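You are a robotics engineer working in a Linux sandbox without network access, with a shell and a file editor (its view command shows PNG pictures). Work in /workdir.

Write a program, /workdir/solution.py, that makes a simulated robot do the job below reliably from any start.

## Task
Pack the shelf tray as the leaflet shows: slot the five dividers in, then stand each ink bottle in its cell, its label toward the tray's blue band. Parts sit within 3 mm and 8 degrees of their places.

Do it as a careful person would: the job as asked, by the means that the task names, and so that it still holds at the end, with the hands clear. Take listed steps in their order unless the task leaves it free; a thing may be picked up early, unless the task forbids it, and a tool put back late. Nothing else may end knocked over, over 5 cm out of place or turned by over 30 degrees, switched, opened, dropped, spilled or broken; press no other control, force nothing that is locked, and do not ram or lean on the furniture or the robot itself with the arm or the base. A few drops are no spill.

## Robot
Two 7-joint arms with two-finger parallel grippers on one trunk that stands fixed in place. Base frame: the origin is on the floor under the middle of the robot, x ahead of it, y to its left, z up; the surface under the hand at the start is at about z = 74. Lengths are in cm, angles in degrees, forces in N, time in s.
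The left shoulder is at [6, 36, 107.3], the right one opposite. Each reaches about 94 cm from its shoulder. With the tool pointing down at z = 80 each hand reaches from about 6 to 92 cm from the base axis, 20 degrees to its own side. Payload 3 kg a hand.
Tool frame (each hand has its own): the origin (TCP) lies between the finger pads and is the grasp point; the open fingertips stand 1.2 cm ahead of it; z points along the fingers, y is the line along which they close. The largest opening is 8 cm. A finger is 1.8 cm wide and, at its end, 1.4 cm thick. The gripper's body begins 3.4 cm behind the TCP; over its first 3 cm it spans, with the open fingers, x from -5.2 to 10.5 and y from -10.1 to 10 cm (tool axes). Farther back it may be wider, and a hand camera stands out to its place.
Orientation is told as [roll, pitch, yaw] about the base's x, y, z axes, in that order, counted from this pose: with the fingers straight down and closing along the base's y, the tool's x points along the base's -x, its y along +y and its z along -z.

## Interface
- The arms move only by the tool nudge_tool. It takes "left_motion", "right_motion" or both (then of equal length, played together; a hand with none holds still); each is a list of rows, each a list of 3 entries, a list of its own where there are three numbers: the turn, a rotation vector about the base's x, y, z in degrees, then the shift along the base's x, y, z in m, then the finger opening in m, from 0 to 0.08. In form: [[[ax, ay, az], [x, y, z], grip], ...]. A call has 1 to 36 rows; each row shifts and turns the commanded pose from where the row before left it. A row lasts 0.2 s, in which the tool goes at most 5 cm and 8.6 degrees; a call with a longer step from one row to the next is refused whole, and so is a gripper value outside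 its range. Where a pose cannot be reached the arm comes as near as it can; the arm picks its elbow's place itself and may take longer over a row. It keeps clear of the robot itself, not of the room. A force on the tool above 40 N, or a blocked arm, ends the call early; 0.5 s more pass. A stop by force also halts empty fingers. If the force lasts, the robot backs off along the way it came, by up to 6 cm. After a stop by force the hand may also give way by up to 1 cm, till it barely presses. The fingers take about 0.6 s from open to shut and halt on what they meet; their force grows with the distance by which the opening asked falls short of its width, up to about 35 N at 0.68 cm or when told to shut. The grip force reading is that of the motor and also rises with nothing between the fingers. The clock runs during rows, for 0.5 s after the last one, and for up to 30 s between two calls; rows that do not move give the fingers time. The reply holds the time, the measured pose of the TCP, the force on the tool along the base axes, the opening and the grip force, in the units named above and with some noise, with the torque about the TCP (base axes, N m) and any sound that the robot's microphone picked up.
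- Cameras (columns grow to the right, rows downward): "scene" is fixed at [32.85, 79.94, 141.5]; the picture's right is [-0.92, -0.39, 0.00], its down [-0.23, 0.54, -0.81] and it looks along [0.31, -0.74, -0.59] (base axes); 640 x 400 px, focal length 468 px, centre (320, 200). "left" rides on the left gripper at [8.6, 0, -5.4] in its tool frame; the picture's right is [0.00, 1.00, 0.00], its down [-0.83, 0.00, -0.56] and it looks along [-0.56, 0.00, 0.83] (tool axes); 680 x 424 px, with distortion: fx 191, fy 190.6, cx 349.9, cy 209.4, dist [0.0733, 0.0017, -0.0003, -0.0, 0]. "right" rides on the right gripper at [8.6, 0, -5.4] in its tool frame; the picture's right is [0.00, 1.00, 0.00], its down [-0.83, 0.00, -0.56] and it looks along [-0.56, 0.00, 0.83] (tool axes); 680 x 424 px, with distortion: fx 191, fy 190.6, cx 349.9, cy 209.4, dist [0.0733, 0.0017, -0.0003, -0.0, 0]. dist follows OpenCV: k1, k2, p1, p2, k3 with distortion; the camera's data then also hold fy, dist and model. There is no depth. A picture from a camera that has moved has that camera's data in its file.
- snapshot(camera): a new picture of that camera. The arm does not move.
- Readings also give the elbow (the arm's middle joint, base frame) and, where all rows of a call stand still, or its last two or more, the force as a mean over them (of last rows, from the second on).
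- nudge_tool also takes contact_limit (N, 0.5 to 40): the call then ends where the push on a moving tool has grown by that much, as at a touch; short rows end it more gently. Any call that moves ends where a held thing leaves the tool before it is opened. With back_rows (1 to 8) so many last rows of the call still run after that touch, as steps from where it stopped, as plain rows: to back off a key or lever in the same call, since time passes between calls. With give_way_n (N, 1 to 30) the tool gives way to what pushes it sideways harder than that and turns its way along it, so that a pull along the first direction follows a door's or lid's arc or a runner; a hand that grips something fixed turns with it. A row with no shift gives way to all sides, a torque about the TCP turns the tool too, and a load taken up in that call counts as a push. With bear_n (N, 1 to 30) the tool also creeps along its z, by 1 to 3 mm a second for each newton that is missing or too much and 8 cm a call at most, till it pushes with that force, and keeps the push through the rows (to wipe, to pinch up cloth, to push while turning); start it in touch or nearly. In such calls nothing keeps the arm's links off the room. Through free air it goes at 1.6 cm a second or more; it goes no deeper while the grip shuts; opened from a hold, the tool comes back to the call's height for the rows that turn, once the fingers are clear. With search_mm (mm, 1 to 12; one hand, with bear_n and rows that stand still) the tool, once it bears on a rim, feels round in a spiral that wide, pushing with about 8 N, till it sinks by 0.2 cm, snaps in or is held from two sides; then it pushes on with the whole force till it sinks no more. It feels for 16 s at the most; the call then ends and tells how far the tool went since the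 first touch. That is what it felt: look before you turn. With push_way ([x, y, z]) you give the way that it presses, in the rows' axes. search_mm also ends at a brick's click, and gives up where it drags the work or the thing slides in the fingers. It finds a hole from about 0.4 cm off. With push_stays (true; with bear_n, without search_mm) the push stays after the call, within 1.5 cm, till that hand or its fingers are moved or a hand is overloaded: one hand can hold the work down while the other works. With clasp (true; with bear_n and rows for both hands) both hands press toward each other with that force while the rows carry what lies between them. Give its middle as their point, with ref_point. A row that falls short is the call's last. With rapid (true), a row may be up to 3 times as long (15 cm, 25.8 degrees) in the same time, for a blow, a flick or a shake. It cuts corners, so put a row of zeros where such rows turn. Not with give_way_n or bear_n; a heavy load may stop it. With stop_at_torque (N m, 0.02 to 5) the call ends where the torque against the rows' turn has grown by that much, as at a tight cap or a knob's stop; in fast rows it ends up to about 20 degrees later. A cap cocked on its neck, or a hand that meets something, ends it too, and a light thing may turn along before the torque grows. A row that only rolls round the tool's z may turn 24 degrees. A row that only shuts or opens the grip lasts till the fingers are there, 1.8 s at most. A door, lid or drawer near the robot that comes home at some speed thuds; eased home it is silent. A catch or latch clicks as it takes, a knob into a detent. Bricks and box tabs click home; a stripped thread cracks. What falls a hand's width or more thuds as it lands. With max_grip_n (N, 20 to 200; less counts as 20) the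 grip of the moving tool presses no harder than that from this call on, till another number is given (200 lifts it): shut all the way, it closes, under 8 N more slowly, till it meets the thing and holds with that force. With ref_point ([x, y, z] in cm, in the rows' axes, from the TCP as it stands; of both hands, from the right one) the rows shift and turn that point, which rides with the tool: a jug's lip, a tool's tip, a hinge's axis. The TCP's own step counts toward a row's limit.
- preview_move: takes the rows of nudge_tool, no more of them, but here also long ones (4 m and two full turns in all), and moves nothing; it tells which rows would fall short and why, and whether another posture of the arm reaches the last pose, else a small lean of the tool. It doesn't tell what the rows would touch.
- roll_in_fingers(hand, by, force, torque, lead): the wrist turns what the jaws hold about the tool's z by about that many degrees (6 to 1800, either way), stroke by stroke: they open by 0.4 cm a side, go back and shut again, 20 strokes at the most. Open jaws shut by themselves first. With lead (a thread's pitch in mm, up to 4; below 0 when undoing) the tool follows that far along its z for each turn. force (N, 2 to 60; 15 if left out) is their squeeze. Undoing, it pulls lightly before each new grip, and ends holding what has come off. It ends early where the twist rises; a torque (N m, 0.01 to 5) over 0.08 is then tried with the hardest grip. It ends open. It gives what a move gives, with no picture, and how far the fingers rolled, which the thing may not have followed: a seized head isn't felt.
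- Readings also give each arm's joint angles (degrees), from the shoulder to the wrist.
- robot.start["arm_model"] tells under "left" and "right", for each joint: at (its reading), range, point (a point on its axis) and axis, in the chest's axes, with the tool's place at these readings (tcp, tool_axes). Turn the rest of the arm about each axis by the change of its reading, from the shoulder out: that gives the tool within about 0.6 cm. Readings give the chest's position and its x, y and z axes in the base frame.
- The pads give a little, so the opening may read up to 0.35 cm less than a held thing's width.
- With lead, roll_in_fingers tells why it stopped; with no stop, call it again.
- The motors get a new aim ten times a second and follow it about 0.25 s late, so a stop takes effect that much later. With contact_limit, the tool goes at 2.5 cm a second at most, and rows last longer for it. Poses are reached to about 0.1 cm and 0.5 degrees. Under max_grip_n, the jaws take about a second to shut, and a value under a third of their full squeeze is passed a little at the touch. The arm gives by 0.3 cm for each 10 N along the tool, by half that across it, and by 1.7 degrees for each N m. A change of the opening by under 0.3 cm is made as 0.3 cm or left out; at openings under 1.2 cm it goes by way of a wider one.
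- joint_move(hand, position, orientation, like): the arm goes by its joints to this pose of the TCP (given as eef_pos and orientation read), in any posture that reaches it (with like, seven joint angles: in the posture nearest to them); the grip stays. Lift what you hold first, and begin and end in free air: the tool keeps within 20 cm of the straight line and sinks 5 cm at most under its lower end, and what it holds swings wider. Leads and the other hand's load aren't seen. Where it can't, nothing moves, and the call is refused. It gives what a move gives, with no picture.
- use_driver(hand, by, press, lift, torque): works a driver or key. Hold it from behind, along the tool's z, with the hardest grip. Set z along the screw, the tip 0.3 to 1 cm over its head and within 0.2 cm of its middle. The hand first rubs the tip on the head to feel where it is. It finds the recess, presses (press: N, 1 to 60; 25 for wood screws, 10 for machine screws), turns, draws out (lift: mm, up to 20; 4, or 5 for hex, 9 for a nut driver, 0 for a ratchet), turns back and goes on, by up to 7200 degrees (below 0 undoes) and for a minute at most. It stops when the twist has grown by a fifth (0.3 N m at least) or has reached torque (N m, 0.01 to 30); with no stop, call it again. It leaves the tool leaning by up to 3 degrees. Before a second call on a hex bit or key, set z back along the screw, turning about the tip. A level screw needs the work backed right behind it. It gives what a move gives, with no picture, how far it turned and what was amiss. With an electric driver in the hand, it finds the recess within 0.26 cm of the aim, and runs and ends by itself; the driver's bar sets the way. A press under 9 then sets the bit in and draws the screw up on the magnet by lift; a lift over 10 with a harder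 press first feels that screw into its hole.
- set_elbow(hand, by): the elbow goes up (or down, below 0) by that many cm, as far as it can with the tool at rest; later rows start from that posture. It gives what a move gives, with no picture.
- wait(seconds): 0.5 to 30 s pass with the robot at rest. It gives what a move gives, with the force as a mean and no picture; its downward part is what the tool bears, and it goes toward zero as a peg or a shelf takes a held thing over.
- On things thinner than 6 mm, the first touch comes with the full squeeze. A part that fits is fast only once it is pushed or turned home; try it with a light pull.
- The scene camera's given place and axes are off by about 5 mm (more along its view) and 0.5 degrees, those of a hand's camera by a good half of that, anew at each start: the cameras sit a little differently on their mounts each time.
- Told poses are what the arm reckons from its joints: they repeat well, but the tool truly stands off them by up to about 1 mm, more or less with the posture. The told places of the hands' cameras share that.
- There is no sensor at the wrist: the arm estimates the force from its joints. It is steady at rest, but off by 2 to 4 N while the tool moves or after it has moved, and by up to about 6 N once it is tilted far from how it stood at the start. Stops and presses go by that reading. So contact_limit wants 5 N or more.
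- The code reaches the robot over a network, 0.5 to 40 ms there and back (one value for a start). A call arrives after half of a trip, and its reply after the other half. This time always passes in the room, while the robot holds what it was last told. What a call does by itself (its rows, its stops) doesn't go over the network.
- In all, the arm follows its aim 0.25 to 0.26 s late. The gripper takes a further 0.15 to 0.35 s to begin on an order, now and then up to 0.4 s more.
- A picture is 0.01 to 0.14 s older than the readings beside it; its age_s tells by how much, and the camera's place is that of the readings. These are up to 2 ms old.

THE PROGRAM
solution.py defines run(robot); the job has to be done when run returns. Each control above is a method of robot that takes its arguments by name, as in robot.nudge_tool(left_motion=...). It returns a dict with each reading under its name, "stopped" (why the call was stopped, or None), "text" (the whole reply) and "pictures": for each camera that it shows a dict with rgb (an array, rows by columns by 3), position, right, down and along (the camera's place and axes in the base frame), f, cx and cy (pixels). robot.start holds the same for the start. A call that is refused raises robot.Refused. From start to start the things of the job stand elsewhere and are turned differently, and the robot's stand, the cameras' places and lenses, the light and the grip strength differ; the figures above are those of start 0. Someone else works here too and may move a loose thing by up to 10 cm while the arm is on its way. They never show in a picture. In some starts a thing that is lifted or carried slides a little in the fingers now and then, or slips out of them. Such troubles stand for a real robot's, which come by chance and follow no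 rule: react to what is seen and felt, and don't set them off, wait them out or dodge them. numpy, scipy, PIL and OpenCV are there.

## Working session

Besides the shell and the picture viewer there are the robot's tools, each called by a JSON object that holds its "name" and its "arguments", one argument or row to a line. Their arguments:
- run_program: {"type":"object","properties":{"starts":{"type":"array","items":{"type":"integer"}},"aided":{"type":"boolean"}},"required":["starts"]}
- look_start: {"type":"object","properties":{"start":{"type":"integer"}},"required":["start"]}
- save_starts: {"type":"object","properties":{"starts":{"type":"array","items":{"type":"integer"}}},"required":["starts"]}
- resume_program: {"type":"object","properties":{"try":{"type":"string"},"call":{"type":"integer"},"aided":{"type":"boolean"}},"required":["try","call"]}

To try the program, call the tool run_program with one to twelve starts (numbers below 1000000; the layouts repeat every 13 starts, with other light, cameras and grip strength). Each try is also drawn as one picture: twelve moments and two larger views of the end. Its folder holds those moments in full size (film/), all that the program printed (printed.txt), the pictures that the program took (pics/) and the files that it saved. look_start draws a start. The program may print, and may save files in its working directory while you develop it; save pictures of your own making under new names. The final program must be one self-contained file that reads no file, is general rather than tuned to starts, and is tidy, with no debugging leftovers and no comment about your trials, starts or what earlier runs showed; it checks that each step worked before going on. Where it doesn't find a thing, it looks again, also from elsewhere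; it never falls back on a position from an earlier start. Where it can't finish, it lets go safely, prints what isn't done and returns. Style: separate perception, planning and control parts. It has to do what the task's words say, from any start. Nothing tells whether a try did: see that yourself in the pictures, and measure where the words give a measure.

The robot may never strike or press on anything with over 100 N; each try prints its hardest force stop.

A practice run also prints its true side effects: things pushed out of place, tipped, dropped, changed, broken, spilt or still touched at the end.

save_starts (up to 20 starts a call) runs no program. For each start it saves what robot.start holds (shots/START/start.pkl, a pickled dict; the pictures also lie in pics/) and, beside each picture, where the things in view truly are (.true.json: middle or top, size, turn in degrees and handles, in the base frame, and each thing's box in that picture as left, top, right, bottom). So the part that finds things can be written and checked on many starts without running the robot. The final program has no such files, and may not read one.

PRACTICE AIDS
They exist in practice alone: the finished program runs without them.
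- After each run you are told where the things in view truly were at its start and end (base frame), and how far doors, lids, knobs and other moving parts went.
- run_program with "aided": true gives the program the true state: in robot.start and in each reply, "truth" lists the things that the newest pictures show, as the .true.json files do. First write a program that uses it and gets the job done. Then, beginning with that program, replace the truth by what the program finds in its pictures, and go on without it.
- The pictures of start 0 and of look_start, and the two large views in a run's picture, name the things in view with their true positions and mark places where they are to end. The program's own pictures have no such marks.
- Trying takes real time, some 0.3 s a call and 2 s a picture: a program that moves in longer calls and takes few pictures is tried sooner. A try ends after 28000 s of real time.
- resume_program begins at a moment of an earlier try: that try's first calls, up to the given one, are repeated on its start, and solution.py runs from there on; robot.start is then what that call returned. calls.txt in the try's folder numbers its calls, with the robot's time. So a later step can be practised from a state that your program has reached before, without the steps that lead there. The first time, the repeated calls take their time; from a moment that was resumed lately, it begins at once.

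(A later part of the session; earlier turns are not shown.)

```bash
cd /workdir && cat src/5_world.py
```

```text
# ======================================================================================
# Perception: what the pictures add up to
# ======================================================================================

@dataclass(eq=False)
class Part:
    """A divider (of kind "long" or "short") or a bottle (its kind is its colour)."""
    kind: str
    pose: np.ndarray
    place: np.ndarray = None        # its pose in the tray's frame, once it is packed
    held: bool = False
    missing: bool = False           # it is not where it was last seen
    seen_from: float = 99.0         # how near the camera was that gave its pose
    faces: np.ndarray = field(default_factory=lambda: np.zeros(4))      # evidence of a bottle's label
    eyes: list = field(default_factory=list)        # from where its label has been looked for
    tried: list = field(default_factory=list)       # the tool poses in which a hand has gone for it
    failures: int = 0               # how often picking it up or finding it has failed

    @property
    def name(self):
        return f"{self.kind} {'bottle' if self.is_bottle else 'divider'}"

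    @property
    def is_bottle(self):
        return self.kind in COLOURS

    @property
    def middle(self):
        return apply(self.pose, [0, 0, (BOTTLE_HEIGHT if self.is_bottle else DIVIDER_HEIGHT) / 2])

    @property
    def is_loose(self):
        return self.place is None and not self.held

    @property
    def is_upright(self):
        return self.pose[2, 2] > 0.995

    @property
    def is_labelled(self):
        """Whether it is known which face of a bottle bears the label."""
        return self.faces[0] - self.faces[1:].max() > 0.3

    def blocks(self, pose=None):
        pose = self.pose if pose is None else pose
        return bottle_blocks(pose) if self.is_bottle else divider_blocks(pose, self.kind)

    def surface(self, pose):
        return np.vstack([block.surface(1.0) for block in self.blocks(pose)])

    def put(self, pose):
        """Notes that it is somewhere new, turned in some unknown way."""
        self.pose, self.place, self.missing, self.seen_from = pose, None, False, 99.0
        self.faces, self.eyes = np.zeros(4), []


def tray_blocks(pose, solid=False):
    (x, y), z = TRAY_HALF, TRAY_HEIGHT / 2
    if solid:
        return [Block(pose @ frame(z=z), (x, y, z))]
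    return [Block(pose @ frame(z=TRAY_FLOOR / 2), (x, y, TRAY_FLOOR / 2))] + [
        block for side in (-1, 1) for block in (Block(pose @ frame(0, side * (y - CARD / 2), z), (x, CARD / 2, z)),
                                                Block(pose @ frame(side * (x - CARD / 2), 0, z), (CARD / 2, y, z)))]


def rack_blocks(pose):
    board = Block(pose @ frame(*RACK_MIDDLE, RACK_THICKNESS / 2), (*RACK_HALF, RACK_THICKNESS / 2))
    rail = (RAIL_HEIGHT - RACK_THICKNESS) / 2
    return [board] + [Block(pose @ slot @ frame(0, side * 0.7, rail), (4.1 if k else 9.6, 0.5, rail))
                      for k, slot in enumerate(RACK_SLOTS) for side in (-1, 1)]


class Relief:
    """For each spot of the table, how high a point has to be to pass over everything with a margin."""
    STEP = 0.5
    X, Y = np.arange(10, 120, STEP), np.arange(-85, 85, STEP)

    def __init__(self, blocks, floor, aside, above):
        top = np.full((len(self.X), len(self.Y)), TABLE_Z + floor - above, np.float32)
        for block in blocks:
            thick = Block(block.pose, np.maximum(block.half, self.STEP / 2))
            extent = np.abs(block.pose[:2, :3]) @ thick.half
            rows, columns = (np.abs(axis - middle) <= half for axis, middle, half in zip((self.X, self.Y), block.pose[:2, 3], extent))
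            spots = grid(self.X[rows], self.Y[columns], [TABLE_Z])
            height = TABLE_Z + 100 * (1 - thick.entry(spots + [0, 0, 100], spots))
            top[np.ix_(rows, columns)] = np.maximum(top[np.ix_(rows, columns)], height.reshape(rows.sum(), columns.sum()))
        size = 2 * round(aside / self.STEP) + 1
        self.top = cv2.dilate(top, cv2.getStructuringElement(cv2.MORPH_ELLIPSE, (size, size))) + above

    def at(self, x, y):
        return self.top[tuple(np.clip(np.rint((value - axis[0]) / self.STEP).astype(int), 0, len(axis) - 1)
                              for value, axis in ((x, self.X), (y, self.Y)))]


class World:
    """The things on the table, kept up to date from every picture."""

    def __init__(self):
        self.tray = None
        self.tray_missing = False
        self.rack = None
        self.fixed = []
        self.parts = []

    def of_kind(self, kind):
        return [part for part in self.parts if part.kind == kind]

    def at_hand(self, kind):
        """The parts of a kind that wait to be packed, each in a known place and upright."""
        return [part for part in self.of_kind(kind) if part.is_loose and not part.missing and part.is_upright]

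    def packed_at(self, place):
        return next((part for part in self.parts if part.place is not None
                     and np.linalg.norm(part.place[:2, 3] - place[:2, 3]) < 0.5), None)

    def blocks(self, *but, solid_tray=False):
        blocks = list(self.fixed)
        if self.tray is not None:
            blocks += tray_blocks(self.tray, solid_tray)
        if self.rack is not None:
            blocks += rack_blocks(self.rack)
        return blocks + [block for part in self.parts if part not in but for block in part.blocks()]

    def screens(self, *but):
        """What may hide things from a camera."""
        blocks = [] if self.tray is None else tray_blocks(self.tray)
        return blocks + [block for part in self.parts if part not in but and not part.missing for block in part.blocks()]

    def on_open_table(self, pose):
        """Whether a bottle in this pose stands on the table, beside the tray and the rack."""
        bases = tray_blocks(self.tray, True) + ([] if self.rack is None else rack_blocks(self.rack)[:1])
        return pose[2, 2] > 0.995 and pose[2, 3] < TABLE_Z + 0.3 and all(base.distance(pose[:3, 3]) > 1.5 for base in bases)

    def is_ready(self, part):
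        """Whether a loose part stands on the open table or in the rack, and so is known well enough to be packed."""
        if part.is_bottle:
            return self.on_open_table(part.pose)
        return part.is_upright and np.isclose(part.pose[2, 3] - TABLE_Z, (0, RACK_THICKNESS), atol=0.01).any()

    def racked(self):
        """The dividers that were last seen in the rack, by the numbers of their slots."""
        return {k: part for k, slot in enumerate(RACK_SLOTS) for part in self.of_kind("short" if k else "long")
                if part.is_loose and part.is_upright
                and (np.abs(apply(inverse(self.rack @ slot), part.pose[:3, 3])) < (0.8 if k else 9.6, 0.8, 0.3)).all()}

    def move_tray(self, pose):
        self.tray, self.tray_missing = pose, False
        for part in self.parts:
            if part.place is not None:
                part.pose = pose @ part.place

    def move_rack(self, pose):
        for part in self.racked().values():
            part.pose = pose @ inverse(self.rack) @ part.pose
        self.rack = pose

    def tray_strips(self):
        return np.vstack([rim_strips()] + [moved_strips(part.place, top_strips(part.kind == "long"))
                                           for part in self.parts if part.place is not None and not part.is_bottle])

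    def track_tray(self, view):
        """Refits the tray; tells whether the picture shows it well."""
        fit = fit_strips([view], self.tray, self.tray_strips(), self.screens(), (0.7, 0.3), (0.3, 0.3, 1.0))
        shown = fit.count >= 4 and fit.share >= 0.5
        near = tray_blocks(self.tray, True)[0].distance(view.eye) < 22
        if shown and (near or gap(fit.pose, self.tray)[0] > 0.5):
            self.move_tray(fit.pose)
        elif near and fit.count >= 6 and fit.share < 0.3:
            self.tray_missing = True
        return shown

    def track_rack(self, views):
        """Follows the rack, with the dividers in it, if some pictures show it."""
        middle = rack_guesses(table_map(views, RACK_THICKNESS, brownness))[0]
        guesses = [self.rack, turned_like(middle, self.rack) @ inverse(frame(*RACK_MIDDLE))]
        fit = max((fit_board(views, guess, self.screens()) for guess in guesses), key=lambda fit: fit.share * fit.count)
        if fit.share > 0.55 and fit.count >= 50:
            self.move_rack(fit.pose)

    def track_bottles(self, view):
        """Refits the standing bottles that the picture shows, and notes those that have gone or come."""
        shown, strangers = [], []
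        for colour, x, y in cap_tops(view):
            guess = frame(x, y, TABLE_Z)
            near = [part for part in self.of_kind(colour) if np.linalg.norm(part.pose[:2, 3] - (x, y)) < 3.2]
            screens = self.screens(*near)
            if any(not part.is_loose for part in near) or bottle_filling(view, colour, guess, screens)[1] < 0.5:
                continue
            fit = fit_standing([view], colour, guess, screens)
            if fit.share < 0.5 or bottle_filling(view, colour, fit.pose, screens)[1] < 0.7 or not self.on_open_table(fit.pose):
                continue
            if near:
                self._refit(near[0], fit.pose, view)
                shown.append(near[0])
            else:
                strangers.append((colour, fit.pose))
        for part in self.parts:
            if part.is_bottle and part.is_loose and part not in shown:
                sight, filling = bottle_filling(view, part.kind, part.pose, self.screens(part))
                part.missing |= sight > 0.5 and filling < 0.35 and np.linalg.norm(part.pose[:3, 3] - view.eye) < 50
        for colour, pose in strangers:
            part = self._claim(colour, pose, shown)
            if part:
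                self._refit(part, pose, view)
                shown.append(part)
        for part in shown:
            self.weigh_label(part, view)
        return shown

    def _claim(self, colour, pose, shown):
        """The bottle that has turned up at a new place."""
        if len(self.of_kind(colour)) < len(ROWS_Y):
            self.parts.append(Part(colour, pose))
            return self.parts[-1]
        free = [part for part in self.of_kind(colour) if part.is_loose and part not in shown]
        part = min(free, key=lambda part: gap(part.pose, pose)[0] - 30 * part.missing, default=None)
        if part:
            part.put(pose)
        return part

    @staticmethod
    def _refit(part, pose, view):
        pose = turned_like(pose, part.pose, 90)
        shift, angle = gap(part.pose, pose)
        distance = np.linalg.norm(pose[:3, 3] - view.eye)
        if shift > 1.0 or angle > 20 or part.missing:
            part.put(pose)
        if distance < 1.2 * part.seen_from or distance < 25:
            part.pose, part.seen_from = pose, distance
        part.missing = False

    def clues(self, part, views):
        """What pictures tell of a missing part."""
        family = [other for other in self.parts if not other.missing
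                  and (other.kind == part.kind if part.is_bottle else not other.is_bottle)]
        alike = [block for other in family for block in other.blocks()]
        rims = [Block(wall.pose @ frame(z=TRAY_HEIGHT / 2 - 0.1), (*wall.half[:2], 0.1)) for wall in tray_blocks(self.tray)[1:]]
        rack, band = rack_blocks(self.rack), Block(self.tray @ frame(0, -TRAY_HALF[1], 1.15), (TRAY_HALF[0], 0.05, 0.7))
        lookalikes = self.fixed + alike + rack + [band] * (part.kind == "blue")
        return [Clues(view, part.kind, self.screens(part) + rack, lookalikes, alike + rims) for view in views]

    def heights(self, part, aside=0):
        """A function of x and y: how high the things reach on which a missing part may lie."""
        return Relief(self.screens(part) + rack_blocks(self.rack), 0, aside, 0).at

    def leads(self, part, clues, count):
        """The likeliest places of a missing part."""
        return list(stray_places(clues, self.heights(part, aside=2), count))

    def find_bottle(self, part, clues):
        """Fits a missing bottle in any pose to pictures from several sides; tells whether it was found."""
        views, screens = [clue.view for clue in clues], self.screens(part)
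        for middle in self.leads(part, clues, 2):
            fits = [fit_bottle(views, part.kind, pose, (0.4, 0.4, 0.4, 8, 8, 8), screens, False, (0.6, 0.4, 0.2))
                    for pose, _ in stray_bottles(clues, middle, screens + rack_blocks(self.rack))[:4]]
            fit = max(fits, key=lambda fit: fit.share)
            if fit.share > 0.45 and fit.count >= 25:
                part.put(settled(fit.pose))
                return True
        return False

    def fit_divider(self, part, pose, views):
        """Slides an upright divider sideways, from a pose, until its flutes fit some pictures."""
        strips = top_strips(part.kind == "long")
        if pose[2, 3] > TABLE_Z + RACK_THICKNESS / 2:
            strips = moved_strips(inverse(pose) @ self.rack @ frame(*FLUTES_ASIDE) @ inverse(self.rack) @ pose, strips)
        return fit_strips(views, pose, strips, self.screens(part), (0.6, 0.25), (0.01, 0.3, 1.0))

    def find_divider(self, part, clues, spot):
        """Fits a missing divider in any pose to pictures from several sides of a spot; tells whether it was found.

        After failures a poorer fit will do, as a card that lies on the rack hardly stands out from it."""
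        taken = [k for k, other in self.racked().items() if not other.missing]
        slots = [self.rack @ slot for k, slot in enumerate(RACK_SLOTS) if k not in taken and (k == 0) == (part.kind == "long")]
        for slot in [part.pose] * (part in self.racked().values()) + slots:
            fit = self.fit_divider(part, slot, [clue.view for clue in clues])
            if fit.share > 0.7 and fit.count >= 4:
                part.put(fit.pose)
                return True
        places = [place for kind, place in DIVIDER_PLACES if kind == part.kind and not self.packed_at(place)]
        hints = [part.pose, *slots, *(self.tray @ place for place in places)]
        search, heights = DividerSearch(clues, part.kind), self.heights(part)
        pose, merit = max((search.anywhere(middle, hints, heights) for middle in [*self.leads(part, clues, 2), spot]),
                          key=lambda found: found[1])
        if merit < 2.05 - 0.3 * min(part.failures, 2) or not in_work_area(apply(pose, search.CENTRE)):
            return False
        part.put(pose)
        on_table = frame(*apply(pose, search.CENTRE)[:2], TABLE_Z, yaw_of(pose))
        for seat in [*slots, on_table]:
            seated = search.seated(pose, seat)
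            if seated is not None:
                part.pose = search.upright(seated, freedom=float(seat is on_table))
        for place in places:
            seated = search.seated(pose, self.tray @ place)
            if seated is not None and gap(seated, self.tray @ place)[0] < 0.5:
                part.place, part.pose = place, self.tray @ place
        return True

    def refit(self, part, view):
        """Fits a part that should be near its known pose to a close picture; tells whether it is there."""
        screens, pose = self.screens(part), part.pose
        if part.is_bottle:
            spread = (0.5, 0.5, 10) if part.is_upright else (0.3, 0.3, 0.3, 3, 3, 3)
            fit = fit_bottle([view], part.kind, pose, spread, screens, part.is_labelled, (0.6, 0.3, 0.2))
            pose, there = fit.pose, fit.share > 0.4 and bottle_filling(view, part.kind, fit.pose, screens)[1] > 0.55
        elif self.is_ready(part):
            fit = self.fit_divider(part, pose, [view])
            pose, there = fit.pose, fit.share >= 0.5
            if there and part in self.racked().values():
                self.move_rack(frame(*(pose - part.pose)[:2, 3]) @ self.rack)
        else:
            face = apply(pose, grid(np.linspace(-0.7, 0.7, 12) * divider_half(part.kind), (0,), (0.9, 1.8, 2.7)))
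            there = (brownness(view.colours(face)) < 0.3)[view.sees(face, screens)].sum() < len(face) / 2
        if there:
            part.pose, part.missing = pose, False
        return there

    def sits(self, part, view):
        """A picture's vote on whether a packed part is in its place: 2 for, -1 against, 0 if it doesn't tell."""
        screens = self.screens(part)
        if part.is_bottle:
            if view.eye[2] - part.pose[2, 3] - BOTTLE_HEIGHT < 0.4 * np.linalg.norm(view.eye - part.pose[:3, 3]):
                return 0
            fit = fit_outline([view], part.kind, lambda *_: disc_outline(), lambda x: part.pose @ frame(*x), (0.3, 0.3),
                              screens, (0.4, 0.2))
            return 0 if fit.count < 9 else 2 if fit.share > 0.45 and gap(fit.pose, part.pose)[0] < 0.4 else -1
        strips = top_strips(part.kind == "long")
        fit = fit_strips([view], part.pose, strips, screens, (0.4,), (0.01, 0.3, 2.0))
        stray = np.linalg.norm(apply(fit.pose, strips[:, 0]) - apply(part.pose, strips[:, 0]), axis=1).max()
        return 0 if fit.count < 2 else 2 if fit.share > 0.5 and stray < 0.25 else -1

    def weigh_label(self, part, view):
        """Adds what a picture tells of a bottle's label, and turns the bottle's frame to the likeliest face."""
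        part.faces = np.clip(part.faces + label_evidence(view, part.kind, part.pose, self.screens(part)), -1, 1)
        if not part.held:
            face = part.faces.argmax()
            part.pose, part.faces = part.pose @ frame(yaw=90 * face), np.roll(part.faces, -face)
```

```bash
cd /workdir && cat src/7_control.py src/8_job.py
```

```text
# ======================================================================================
# Control
# ======================================================================================

HOME = {hand: tool_frame([60, 22 * SIDE[hand], 106], 0) for hand in HANDS}


class Setback(Exception):
    """A step did not work; the job looks again and plans anew."""


class Slipped(Setback):
    """What the hand held has left it."""


class Stopped(Setback):
    """The arm met a force that it didn't expect."""


class FellShort(Setback):
    """The arm could not follow a path from the posture that it was in."""


class NoPath(Setback):
    """No path was found, and nothing has moved."""


class Arm:
    """One arm with its gripper and camera. It keeps the commanded pose, on which each row builds."""

    def __init__(self, robot, hand):
        self.robot, self.hand, self.mount = robot, hand, Mount()
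        self.part = self.hold = None
        self._read(robot.start)
        self.aim, self.grip = self.pose, self.opening

    def _read(self, reply):
        rotation = Rotation.from_euler("xyz", reply[f"{self.hand}_orientation"], degrees=True).as_matrix()
        self.pose = rigid(reply[f"{self.hand}_eef_pos"], rotation @ TOOL_DOWN)
        self.opening, self.joints = reply[f"{self.hand}_opening"], reply[f"{self.hand}_joint angles"]
        if self.part:
            self.part.pose = self.pose @ self.hold.pose

    def _rows(self, poses):
        rows = []
        for pose in poses:
            rows.append([turn_of(pose @ inverse(self.aim)).tolist(), ((pose - self.aim)[:3, 3] / 100).tolist(),
                         float(np.clip(self.grip, 0, 8) / 100)])
            self.aim = pose
        return rows

    def follow(self, poses, touch=None):
        """Goes through the poses, one a row. With touch (N) it stops at a contact, and tells whether it did."""
        options = {"contact_limit": touch} if touch else {}
        for first in range(0, len(poses), 36):
            before = self.aim
            try:
                reply = self.robot.nudge_tool(**{f"{self.hand}_motion": self._rows(poses[first:first + 36])}, **options)
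            except self.robot.Refused as refusal:
                self.aim = before
                raise Setback(f"a move was refused: {refusal}") from refusal
            self._read(reply)
            shift, angle = gap(self.aim, self.pose)
            stopped = reply["stopped"]
            self.aim = self.pose if stopped or shift > 0.25 or angle > 1 else between(self.aim, self.pose, 0.25)
            if self.part and self.grip == 0 and ("left the tool" in (stopped or "") or self.opening < 0.1):
                raise Slipped(f"the {self.part.name} slipped out of the fingers")
            if stopped and touch:
                return True
            if stopped:
                raise Stopped(f"the {self.hand} arm was {stopped}")
            if shift > 1.0 or angle > 5:
                raise FellShort(f"the {self.hand} arm fell short")
        return False

    def glide(self, *legs, step=3.0, touch=None):
        """Goes along each leg, a pose or a list of poses, and comes to rest at the end of each."""
        poses, last = [], self.aim
        for leg in legs:
            path = [last, *np.reshape(leg, (-1, 4, 4))]
            if any(max(gap(last, pose)) > 0.02 for pose in path):
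                poses += paced(path, step) + [path[-1]]
            last = path[-1]
        return self.follow(poses, touch)

    def feel_down(self, depth, press):
        """Sinks slowly, by depth at most; after a touch it goes press further. Tells whether it touched."""
        touched = self.glide(raised(self.aim, -depth), step=0.2, touch=6)
        if touched:
            self.follow([raised(self.aim, -press)])
        return touched

    def set_fingers(self, opening):
        """Opens or shuts the fingers. Their first touch on a thin thing can stop them, so they get a second go."""
        self.grip = opening
        try:
            self.follow([self.aim])
        except Stopped:
            self.follow([self.aim])

    def raise_elbow(self):
        """Brings the elbow back up if it has wandered to one side, as it does over many moves."""
        if abs(self.joints[2]) > 25:
            try:
                self._read(self.robot.set_elbow(hand=self.hand, by=20))
            except self.robot.Refused as refusal:
                print(f"The {self.hand} elbow stays where it is: {refusal}")

    def unwind(self):
        """Rises and goes by the joints to the home pose, into the natural posture."""
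        pose = HOME[self.hand]
        with contextlib.suppress(FellShort):
            self.glide(raised(self.aim, max(0.0, pose[2, 3] - self.aim[2, 3])))
        angles = Rotation.from_matrix(pose[:3, :3] @ TOOL_DOWN).as_euler("xyz", degrees=True)
        try:
            self._read(self.robot.joint_move(hand=self.hand, position=pose[:3, 3].tolist(), orientation=angles.tolist(),
                                             like=[float(angle) for angle in natural_posture(self.hand, pose)]))
        except self.robot.Refused as refusal:
            raise Setback(f"the {self.hand} arm found no way: {refusal}") from refusal
        self.aim = self.pose

    def picture(self):
        return View(self.robot.snapshot(camera=self.hand)["pictures"][self.hand], self.mount, self.opening)


# ======================================================================================
# The job: moving about and looking
# ======================================================================================

PARKED = {hand: tool_frame([60, 55 * SIDE[hand], 101], 0) for hand in HANDS}
SURVEY = {"left": [tool_frame([47, 16, 98], -15, -10), tool_frame([75, 8, 98], -45), tool_frame([70, 36, 97], 0)],
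          "right": [tool_frame([45, -28, 98], 0, -10), tool_frame([70, -46, 98], 40), tool_frame([75, -20, 98], -10),
                    tool_frame([58, 2, 98], -40)]}


class GiveUp(Exception):
    """There is no way to do a step."""


class Scout:
    """Moves the empty hands about, one at a time, and finds out where things are."""

    def __init__(self, robot):
        self.robot = robot
        self.arms = {hand: Arm(robot, hand) for hand in HANDS}
        self.arm = self.arms["left"]
        self.world = World()

    def other(self, arm):
        return self.arms["right" if arm.hand == "left" else "left"]

    def obstacles(self, arm, *but):
        """Everything that an arm has to keep clear of, the other hand included."""
        other = Block(frame(*self.other(arm).pose[:2, 3], TABLE_Z + 30), (12, 12, 30), 6)
        return self.world.blocks(*but, solid_tray=True) + [other]

    def hand_costs(self):
        return {hand: 0.6 * (hand != self.arm.hand) for hand in HANDS}

    def use(self, hand):
        """Makes a hand the working one, after parking the other."""
        arm = self.arms[hand]
        if gap(self.other(arm).pose, PARKED[self.other(arm).hand])[0] > 2:
            self.fly(self.other(arm), PARKED[self.other(arm).hand])
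        self.arm = arm
        return arm

    def fly(self, arm, pose, floor=BOTTLE_HEIGHT + 2):
        """Takes an empty hand to a pose, above the bottles all the way; by way of a fresh posture if need be."""
        relief = Relief(self.obstacles(arm), floor, 2.5, 2.0)
        for afresh in (False, True) if abs(arm.joints[2]) < 80 else (True,):
            if afresh:
                arm.unwind()
            found = route(arm.hand, arm.aim, pose, hand_points(arm.grip), relief, 0.35, 0.0)
            if found:
                with contextlib.suppress(FellShort):
                    arm.glide(*legs(arm.aim, found[0], pose), step=4.7)
                    arm.raise_elbow()
                    return
        raise Setback(f"there is no way for the {arm.hand} hand")

    def look(self):
        """A picture from the working hand, with the world brought up to date from it."""
        view = self.arm.picture()
        self.world.track_tray(view)
        self.world.track_bottles(view)
        return view

    def go_to_see(self, target, distances, merit, floor=BOTTLE_HEIGHT + 2, least=-np.inf):
        """Takes a camera to where it looks at a point and merit(eye) is high; tells whether there is such a place."""
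        options = []
        for hand, arm in self.arms.items():
            for pose in viewpoints(hand, target, distances, self.world.blocks(), floor):
                travel = np.dot(gap(arm.pose, pose), (0.002, 0.0004)) + 0.15 * (arm is not self.arm)
                gain = merit(apply(pose, CAMERA_MOUNT[:3, 3]))
                if gain > least:
                    options.append((gain - travel - 0.05 * effort(hand, pose), hand, pose))
        if options:
            _, hand, pose = max(options, key=lambda option: option[0])
            self.fly(self.use(hand), pose, floor)
        return bool(options)

    def views_round(self, target, count, distances=(20, 26), floor=BOTTLE_HEIGHT + 2):
        """Pictures of a point from as different sides as there are, one after another."""
        ways = []

        def merit(eye):
            way = (eye - target) / np.linalg.norm(eye - target)
            return min([np.linalg.norm(way - other) for other in ways], default=1.0) - 2 * abs(way[2] - 0.85)

        for _ in range(count):
            if not self.go_to_see(target, distances, merit, floor):
                return
            view = self.look()
            ways.append((view.eye - target) / np.linalg.norm(view.eye - target))
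            yield view

    def sweep(self):
        """Pictures of the whole table."""
        views = []
        for hand in sorted(HANDS, key=lambda hand: hand != self.arm.hand):
            for pose in SURVEY[hand]:
                self.fly(self.use(hand), pose, floor=20)
                views.append(self.arm.picture())
        return views

    def tray_views(self, hand, tray):
        """Three close pictures of the tray, with the hand turned between them."""
        way = np.append(tray[:2, 3] - SHOULDER[hand][:2], 0)
        views = []
        for yaw in (-85, 0, 85):
            pose = tool_frame(tray[:3, 3] + [0, 0, 14.5], np.degrees(np.arctan2(way[1], way[0])) + yaw)
            while strain(hand, pose)[0] > FULL_REACH - 1 or clearance(apply(pose, hand_points(8)), self.world.fixed) < 3:
                pose[:3, 3] -= way / np.linalg.norm(way)
            self.fly(self.use(hand), pose)
            views.append(self.arm.picture())
        return views

    def survey(self):
        """Finds the tray, sets the cameras right by it, and finds everything else."""
        world = self.world
        views = [View(self.robot.start["pictures"][hand], arm.mount, arm.opening) for hand, arm in self.arms.items()]
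        self.fly(self.arms["right"], PARKED["right"], floor=20)
        for _ in range(4):
            views += self.sweep()
            if self.find_tray(views):
                break
            views = []
        else:
            raise GiveUp("the tray was not found")
        world.fixed = leaflet_blocks(views, world.tray)
        self.find_rack(views)
        for view in views:
            world.track_bottles(view)
        for part in world.parts:
            part.faces = np.zeros(4)
            for view in views if part.is_bottle else ():
                if bottle_filling(view, part.kind, part.pose, world.screens(part))[1] > 0.6:
                    world.weigh_label(part, view)
        self.find_band(views)

    def find_tray(self, views):
        """Finds the tray but for a half turn, and each camera's mount. Adds its pictures to the views."""
        guesses = tray_guesses(views)
        for guess in guesses:
            self.world.fixed = leaflet_blocks(views, guess)
            tray = self.calibrate_at(self.arm.hand, guess, views)
            if tray is not None:
                tray = self.calibrate_at(self.other(self.arm).hand, tray, views)
                if tray is not None:
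                    self.world.move_tray(tray)
                return tray is not None
        return False

    def calibrate_at(self, hand, guess, views):
        """Sets a hand's camera right by the tray, and returns the tray's pose; None if it isn't near the guess."""
        close = self.tray_views(hand, guess)
        fit = calibrate(close, fit_tray(close, [guess, *tray_guesses(close)]).pose, rim_strips())
        if fit.share < 0.4 or not all(fit_strips([view], fit.pose, rim_strips(), (), (0.3,)).share > 0.3 for view in close):
            self.arm.mount.error = np.eye(4)
            return None
        views += close
        return fit.pose

    def find_rack(self, views):
        world = self.world
        brown = table_map(views, RACK_THICKNESS, brownness)
        for guess in rack_guesses(brown):
            close = []
            for view in self.views_round(guess[:3, 3] + [0, 0, 4], 3, (17, 20)):
                close.append(view)
                fit = fit_rack(close, guess)
                if fit.share > 0.65 and fit.count >= 16:
                    world.rack = fit.pose
                    world.fixed += carton_blocks(brown, fit.pose)
                    world.parts += [Part("short" if k else "long", fit.pose @ slot) for k, slot in enumerate(RACK_SLOTS)]
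                    return
        raise GiveUp("the dividers were not found")

    def find_band(self, views):
        """Turns the tray's frame so that the blue band is on its -y wall."""
        world = self.world
        screens = [block for part in world.parts for block in part.blocks()]
        likely = -1 if sum(band_evidence(view, world.tray, screens) for view in views) > 0 else 1
        evidence = 0.0
        for side in (likely, -likely, likely, -likely):
            if abs(evidence) > 0.3:
                break
            self.go_to_see(world.tray[:3, 3], (22, 27), lambda eye: side * apply(inverse(world.tray), eye)[1] / 20)
            view = self.look()
            if self.refind_tray():
                evidence += band_evidence(view, world.tray, screens)
        if abs(evidence) < 0.15:
            raise GiveUp("the tray's blue band was not found")
        world.move_tray(world.tray @ frame(yaw=180 * (evidence < 0)))

    def refind_tray(self, pictures=None):
        """Looks in one picture after another for the tray, if it has moved; tells whether its place is known."""
        world, views = self.world, []
        if not world.tray_missing:
            return True
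        for view in pictures or self.views_round(world.tray[:3, 3], 4, (26, 30), floor=13):
            views.append(view)
            if not world.tray_missing:
                break
            fit = fit_tray(views, [world.tray] + [turned_like(pose, world.tray) for pose in tray_guesses(views)])
            if fit.share > 0.5 and fit.count >= 8:
                world.move_tray(fit.pose)
                break
        return not world.tray_missing

    def look_everywhere(self):
        views = self.sweep()
        for view in views:
            self.world.track_bottles(view)
        return views

    def read_label(self, part):
        """Looks at a bottle from further sides until it is known where its label is."""
        world = self.world

        def merit(eye):
            gain = 0.0
            for k in np.flatnonzero(part.faces > -0.3):
                face = part.pose @ frame(yaw=90 * k)
                middle = apply(face, [[0, -BOTTLE_HALF, 3.3]])
                slant = -face[:3, 1] @ (eye - middle[0]) / np.linalg.norm(eye - middle)
                gain += ramp(slant, 0.2, 0.55) * all(block.entry(eye, middle)[0] >= 1 for block in world.screens(part))
            return gain * all(np.linalg.norm(eye - other) > 5 for other in part.eyes)

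        while not part.is_labelled and len(part.eyes) < 4:
            if not self.go_to_see(apply(part.pose, [0, 0, 4]), (18, 24), merit, least=0.2):
                return
            eye = self.look().eye
            part.eyes.append(eye)
            if part.missing:
                raise Setback(f"the {part.name} is not where it was")

    def search_round(self, part, spot):
        """Looks for a missing part from several sides of a spot. Returns further spots that seem worth a look."""
        world, views = self.world, []
        for view in self.views_round(spot, 4, (22, 26) if part.is_bottle else (18, 22), floor=13 if part.is_bottle else 11):
            if not part.missing:
                return []
            views.append(view)
        if not views or not self.refind_tray():
            return []
        world.track_rack(views)
        clues = world.clues(part, views)
        found = world.find_bottle(part, clues) if part.is_bottle else world.find_divider(part, clues, spot)
        return [] if found else world.leads(part, clues, 1)

    def locate(self, part):
        """Looks for a missing part round the place where it was last, then all over the table."""
        for spot in self.search_round(part, np.append(part.middle[:2], TABLE_Z + 2.5)):
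            self.search_round(part, spot)
        if part.missing:
            for spot in self.world.leads(part, self.world.clues(part, self.look_everywhere()), 3):
                if part.missing:
                    self.search_round(part, spot)
        if part.missing:
            part.failures += 1
            raise Setback(f"the {part.name} was not found")
```

```bash
cd /workdir && cat src/0_head.py; cat dev/D.py dev/tail.py dev/ed.py dev/st.py dev/sc.py dev/score.py dev/y1.py
```

```text
"""Packs the shelf tray: five dividers into their slots, then ten ink bottles into their cells.

Lengths are in cm and angles in degrees; frames are 4 x 4 matrices in the robot's base frame.
The file has four parts: perception, planning, control, and the job that ties them together.
"""
import contextlib
import copy
import functools
from dataclasses import dataclass, field

import cv2
import numpy as np
from scipy import ndimage
from scipy.spatial.transform import Rotation, Slerp

# ======================================================================================
# The parts and the robot
# ======================================================================================

TABLE_Z = 74.0

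# Tray frame: origin under the middle of the tray, x along it, the blue band on the -y wall.
TRAY_HALF = np.array([12.65, 5.15])
TRAY_HEIGHT, TRAY_FLOOR = 4.0, 0.4
CARD = 0.3
SLOTS_X = (-7.5, -2.5, 2.5, 7.5)
COLUMNS_X = (-10.0, -5.0, 0.0, 5.0, 10.0)
ROWS_Y = (2.5, -2.5)                # the leaflet fills the back row first
COLOURS = ("red", "orange", "green", "blue", "purple")

# Divider frame: origin in the middle of the foot, x along the card.
DIVIDER_HEIGHT = 3.6
LONG_HALF, SHORT_HALF = 13.2, 5.7
EAR_LENGTH, EAR_HEIGHT = 0.9, 1.8
SLOT_MOUTH = 0.9

# Bottle frame: origin in the middle of the foot, the label on the -y face.
BOTTLE_HALF, BOTTLE_CORNER = 2.2, 2.9      # from its axis to a face, and to one of its blunt edges
SHOULDER_HEIGHT = 5.8
BOTTLE_HEIGHT = 7.8
CAP_RADIUS = 1.4

HANDS = ("left", "right")
SIDE = {"left": 1.0, "right": -1.0}
SHOULDER = {"left": np.array([6.0, 36.0, 107.3]), "right": np.array([6.0, -36.0, 107.3])}
WRIST_BEHIND, WRIST_ASIDE = 20.7, 8.8       # from the TCP to the wrist's joint, along and across the tool
LEAST_REACH, FULL_REACH = 28.0, 70.8        # from the shoulder to the wrist's joint
TWIST_MIDDLE, FULL_TWIST = {"left": -45.0, "right": 45.0}, 150.0
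CROSS_REACH = 28.0                          # how far a hand may go to the other one's side
TOOL_DOWN = np.diag([-1.0, 1.0, -1.0])


# ======================================================================================
# Geometry
# ======================================================================================

def wrap(angle, period=360.0):
    return (angle + period / 2) % period - period / 2


def turn(rotvec):
    return Rotation.from_rotvec(rotvec, degrees=True).as_matrix()


def turn_of(matrix):
    return Rotation.from_matrix(matrix[:3, :3]).as_rotvec(degrees=True)


def rigid(position, rotation):
    out = np.eye(4)
    out[:3, :3], out[:3, 3] = rotation, position
    return out


def frame(x=0.0, y=0.0, z=0.0, yaw=0.0):
    c, s = np.cos(np.radians(yaw)), np.sin(np.radians(yaw))
    return np.array([[c, -s, 0, x], [s, c, 0, y], [0, 0, 1, z], [0, 0, 0, 1.0]])


def tool_frame(position, yaw, tilt=0.0):
    """The tool pointing down, heading at yaw, its fingers leaning ahead by tilt."""
    return rigid(position, frame(yaw=yaw)[:3, :3] @ turn([0, -tilt, 0]) @ TOOL_DOWN)


def inverse(pose):
    return rigid(-pose[:3, 3] @ pose[:3, :3], pose[:3, :3].T)


def apply(pose, points):
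    return np.asarray(points, float) @ pose[:3, :3].T + pose[:3, 3]


def raised(pose, height):
    return frame(z=height) @ pose


def yaw_of(pose):
    """Heading taken from the y axis, which a lean of the tool leaves level."""
    return np.degrees(np.arctan2(-pose[0, 1], pose[1, 1]))


def turned_like(pose, other, period=180):
    """A pose turned by whole periods so that it heads most nearly like another."""
    return pose @ frame(yaw=period * np.round((yaw_of(other) - yaw_of(pose)) / period))


def gap(a, b):
    """Distance and angle between two frames."""
    return np.linalg.norm(a[:3, 3] - b[:3, 3]), np.linalg.norm(turn_of(inverse(a) @ b))


def grid(*axes):
    return np.stack(np.meshgrid(*axes, indexing="ij"), -1).reshape(-1, len(axes))


def span(low, high, step):
    return np.linspace(low, high, max(2, int(np.ceil((high - low) / step)) + 1))


def between(a, b, share):
    return rigid(a[:3, 3] + share * (b - a)[:3, 3], turn(share * turn_of(b @ inverse(a))) @ a[:3, :3])


# What goes where in the tray, in the leaflet's order.
DIVIDER_PLACES = [("long", frame(z=TRAY_FLOOR))] + [("short", frame(x, 0, TRAY_FLOOR, 90)) for x in SLOTS_X]
BOTTLE_PLACES = [(colour, frame(x, y, TRAY_FLOOR)) for y in ROWS_Y for colour, x in zip(COLOURS, COLUMNS_X)]

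import glob,sys,pickle,os
sys.path.insert(0,'/workdir/dev')
exec(''.join(open(f).read() for f in sorted(glob.glob('/workdir/src/[0-9]*.py'))))
import logs
np.set_printoptions(suppress=True,linewidth=200,precision=2)
def load(run): return {e['n'] if e['n'] else 'start'+e['hand']:e for e in logs.load(run)}
def view(e,L=None):
    m=Mount()
    if e['state']: m.error=e['state']['mounts'][e['hand']]
    if L is not None: m.error=L[-1]['state']['mounts'][e['hand']]
    return View(dict(e['pic'],rgb=logs.rgb(e)),m,e['opening'])
def world(e):
    s=e['state']; w=World(); w.tray=s['tray']; w.rack=s['rack']; w.fixed=[Block(p,h) for p,h in s['fixed']]
    w.parts=[Part(**{k:copy.deepcopy(v) for k,v in p.items() if k in Part.__dataclass_fields__}) for p in s['parts']]; return w
def tframe(t): return frame(t['centre'][0],t['centre'][1],t['foot_top_z'][0],t['yaw'])
def tget(e,n): return [t for t in e['truth'] or [] if n in t['name']]
def show(v): return np.clip(v.rgb*170,0,255).astype(np.uint8)
def xyy(p): return np.array([*p[:3,3],yaw_of(p)])
def crop(v,center,half_cm,marks=None,pose=None,out=340,pts=None):
    c=v.project(np.array(center)[None])[0]; r=half_cm*v.focal[0]/np.linalg.norm(v.eye-center)*1.15; k=out/2/r
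    A=np.array([[k,0,out/2-k*c[0]],[0,k,out/2-k*c[1]]]); im=cv2.warpAffine(show(v),A,(out,out),flags=cv2.INTER_CUBIC)
    def dot(p,col):
        for q in p: cv2.circle(im,tuple(((q*k+A[:,2])*16).astype(int)),24,col,-1,cv2.LINE_AA,4)
    if marks is not None: dot(marks.pixels,(255,255,0)); dot(v.project(apply(pose,marks.points)),(0,255,255))
    if pts is not None: dot(v.project(pts),(255,255,255))
    return im
def short(t): return t.replace('work>','').replace('fill>advance>','').replace('views_round>','').replace('go_to_see>','')
def tilt_of(pose):
    return np.degrees(np.arccos(np.clip(pose[2, 2], -1, 1)))




# ---------------------------------------------------------------- development only
import pickle, time, traceback
_run = run
LOG = []
CUR = {}
def _stack(): return '>'.join(f.name for f in traceback.extract_stack()[:-2] if f.name not in ('work', 'fill_all', 'fill', 'attempt', 'advance', 'go_to_see', 'views_round') and any(f.name in vars(c) for c in (Packer, Handler, Scout)))
def _state():
    p = CUR.get('p')
    if p is None: return None
    w = p.world
    return dict(tray=w.tray, rack=w.rack, fixed=[(b.pose, b.half) for b in w.fixed], tray_missing=w.tray_missing, parts=[dict(copy.deepcopy(vars(x))) for x in w.parts],
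                mounts={h: a.mount.error.copy() for h, a in p.arms.items()}, hand=p.arm.hand, hold=None if p.arm.hold is None else p.arm.hold.pose)
class Proxy:
    def __init__(s, r): s.r = r; s.start = r.start; s.Refused = r.Refused; s.n = 0; s.clock = 0; s.truth = {}
    def __getattr__(s, name):
        def call(**kw):
            st = _stack()
            if s.n >= MAX_CALLS or CUR['p'].setbacks > MAX_SETBACKS: raise RuntimeError('dev cutoff')
            if HOOK: kw = HOOK(s, name, kw, st) or kw
            r = getattr(s.r, name)(**kw); s.n += 1
            e = dict(kind=name, tag=st, n=s.n, truth=r.get('truth'), state=_state())
            if name == 'snapshot':
                h = kw['camera']; p = dict(r['pictures'][h]); p['png'] = cv2.imencode('.png', p.pop('rgb'))[1]
                e.update(kind='snap', hand=h, pic=p, opening=CUR['p'].arms[h].opening, pose=CUR['p'].arms[h].pose)
                print(f"{s.n:4d} {s.clock:6.1f} snap {h[0]} {st}")
            else:
                e.update(rep={k: v for k, v in r.items() if k not in ('pictures', 'truth')}, args=kw); s.clock = r.get('clock', s.clock)
                for h in HANDS:
                    if h + '_motion' in kw or kw.get('hand') == h:
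                        print(f"{s.n:4d} {s.clock:6.1f} {name[:5]} {h[0]} {st} n{len(kw.get(h + '_motion', []))} p{r[h + '_eef_pos']} o{r[h + '_orientation']} F{r[h + '_wrist_force']} g{r[h + '_opening']} j{[round(q) for q in r[h + '_joint angles'][:3]]} {(r['stopped'] or '')[:70]}")
            LOG.append(e)
            return r
        return call
HOOK = None
MAX_CALLS, MAX_SETBACKS = 480, 6
_init = Packer.__init__
def _i(self, robot): CUR['p'] = self; _init(self, robot)
Packer.__init__ = _i
def run(robot):
    t0 = time.process_time()
    for h in HANDS:
        if h not in robot.start.get('pictures', {}): continue
        p = dict(robot.start['pictures'][h]); p['png'] = cv2.imencode('.png', p.pop('rgb'))[1]
        LOG.append(dict(kind='snap', tag='start', n=0, hand=h, pic=p, opening=8, truth=robot.start.get('truth'), state=None, pose=None))
    try: _run(Proxy(robot))
    except Exception: print('CRASH', traceback.format_exc())
    finally:
        LOG.append(dict(kind='end', tag='end', n=-1, truth=None, state=_state()))
        pickle.dump(LOG, open('log.pkl', 'wb'))
    print('cpu %.0f' % (time.process_time() - t0)); print(' ' * 3000)
def sub(p,old,new,n=1):
    p='/workdir/src/'+p; s=open(p).read(); assert old in s,(p,old); open(p,'w').write(s.replace(old,new,n))
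def cut(p,a,b):
    """removes and returns the text from a up to b"""
    p='/workdir/src/'+p; s=open(p).read(); i=s.index(a); j=s.index(b,i) if b else len(s); open(p,'w').write(s[:i]+s[j:]); return s[i:j]
def swap(p,a,b,new):
    p='/workdir/src/'+p; s=open(p).read(); i=s.index(a); j=s.index(b,i) if b else len(s); open(p,'w').write(s[:i]+new+s[j:])
"""st.py RUN from to: the steps taken, in short"""
import sys,re,glob
last=None;n=0
for l in open(glob.glob(f'/workdir/runs/{sys.argv[1]}*/printed.txt')[0]):
    m=re.match(r' *(\d+) +[\d.]+ \S+ (\S) (\S*)',l)
    if m:
        n=int(m.group(1)); t=m.group(3).split('>'); t='>'.join(x for x in t[:2] if x not in('fly','look','carry','let_go','line_up','lower','check_hold','hover_over','hold_of_bottle'))
        if int(sys.argv[2])<=n<=int(sys.argv[3]) and t!=last: print(f'{n}{m.group(2)}:{t}',end=' ')
        last=t
    elif l.strip() and int(sys.argv[2])<=n<=int(sys.argv[3]): print('\n  #',l.strip()[:70])
print()
"""sc.py RUNPREFIX [div]: messages and a short verdict"""
import sys,glob,os,re,pickle; sys.path.insert(0,'/workdir/dev')
from score import *
for d in sorted(glob.glob(f'/workdir/runs/{sys.argv[1]}*')):
    print('==',os.path.basename(d),end=' ')
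    L=[e for e in pickle.load(open(d+'/log.pkl','rb')) if e['truth']] if os.path.exists(d+'/log.pkl') else []
    if L:
        keep=lambda t: len(sys.argv)<3 or 'bottle' not in t['name']
        e=max(L[-8:],key=lambda e:(sum('holder' not in t['name'] and keep(t) for t in e['truth']),e['n']))
        print(score([t for t in e['truth'] if keep(t)])[:300],'calls',L[-1]['n'],end='')
    print(); n=0
    for l in open(d+'/printed.txt'):
        m=re.match(r' *(\d+) +[\d.]+ ',l)
        if m: n=m.group(1)
        elif l.strip(): print('    ',n,l.rstrip()[:110])
"""score.py RUNPREFIX : deviations at the end of aided runs (from the logged truth)"""
import sys,glob,os; sys.path.insert(0,'/workdir/dev')
import pickle, numpy as np
COL=("red","orange","green","blue","purple")
def score(things):
    tray=[t for t in things if t['name']=='shelf tray']
    if not tray: return 'no tray in view'
    tray=tray[0]; a=np.radians(tray['yaw']); R=np.array([[np.cos(a),np.sin(a)],[-np.sin(a),np.cos(a)]])
    bad=[];worst=0;wa=0;cells=set()
    for t in things:
        p=R@(np.array(t['centre'][:2])-tray['centre'][:2]); dy=t['yaw']-tray['yaw']; n=t['name']
        if 'bottle' in n:
            g=(-10+5*COL.index(n.split()[0]),2.5*np.sign(p[1])); ang=abs((dy+180)%360-180); z=78.3
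        elif n=='long divider': g=(0,0); ang=abs((dy+90)%180-90); z=76.2
        elif n=='short divider': g=(min((-7.5,-2.5,2.5,7.5),key=lambda x:abs(x-p[0])),0); ang=abs(dy%180-90); z=76.2
        else: continue
        d=np.linalg.norm([*(p-g),t['centre'][2]-z]); cells.add(g); worst=max(worst,d); wa=max(wa,ang)
        if d>0.3 or ang>8 or t.get('tilt',0)>3: bad.append((n,p.round(2).tolist(),t['centre'][2],ang,t.get('tilt')))
    return f"{len(cells)}/15 worst {worst:.2f} cm {wa:.0f} deg {'BAD '+str(bad) if bad else 'ok'}"
if __name__=='__main__':
  for d in sorted(glob.glob(f'/workdir/runs/{sys.argv[1]}*')):
    print('==',os.path.basename(d),end=' ')
    if os.path.exists(d+'/log.pkl'):
        L=[e for e in pickle.load(open(d+'/log.pkl','rb')) if e['truth']]
        if L:
            e=max(L[-8:],key=lambda e:(sum('holder' not in t['name'] for t in e['truth']),e['n']))
            print(score(e['truth']),'calls',L[-1]['n'],end='')
    print()
    import re
    for l in open(d+'/printed.txt'):
        if l.strip() and not re.match(r' *\d+ +[\d.]+ ',l): print('    ',l.rstrip()[:200])
from D import *
run=sys.argv[1]; ns=eval(sys.argv[2]); L=load(run)
ims=[]
for n in ns:
    v=view(L[n]); im=show(v).copy(); cv2.putText(im,str(n),(5,20),0,0.7,(255,255,0),2); ims.append(im)
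while len(ims)%2: ims.append(np.zeros_like(ims[0]))
cv2.imwrite('/workdir/v/a.png',np.vstack([np.hstack(ims[i:i+2]) for i in range(0,len(ims),2)])[...,::-1])
```

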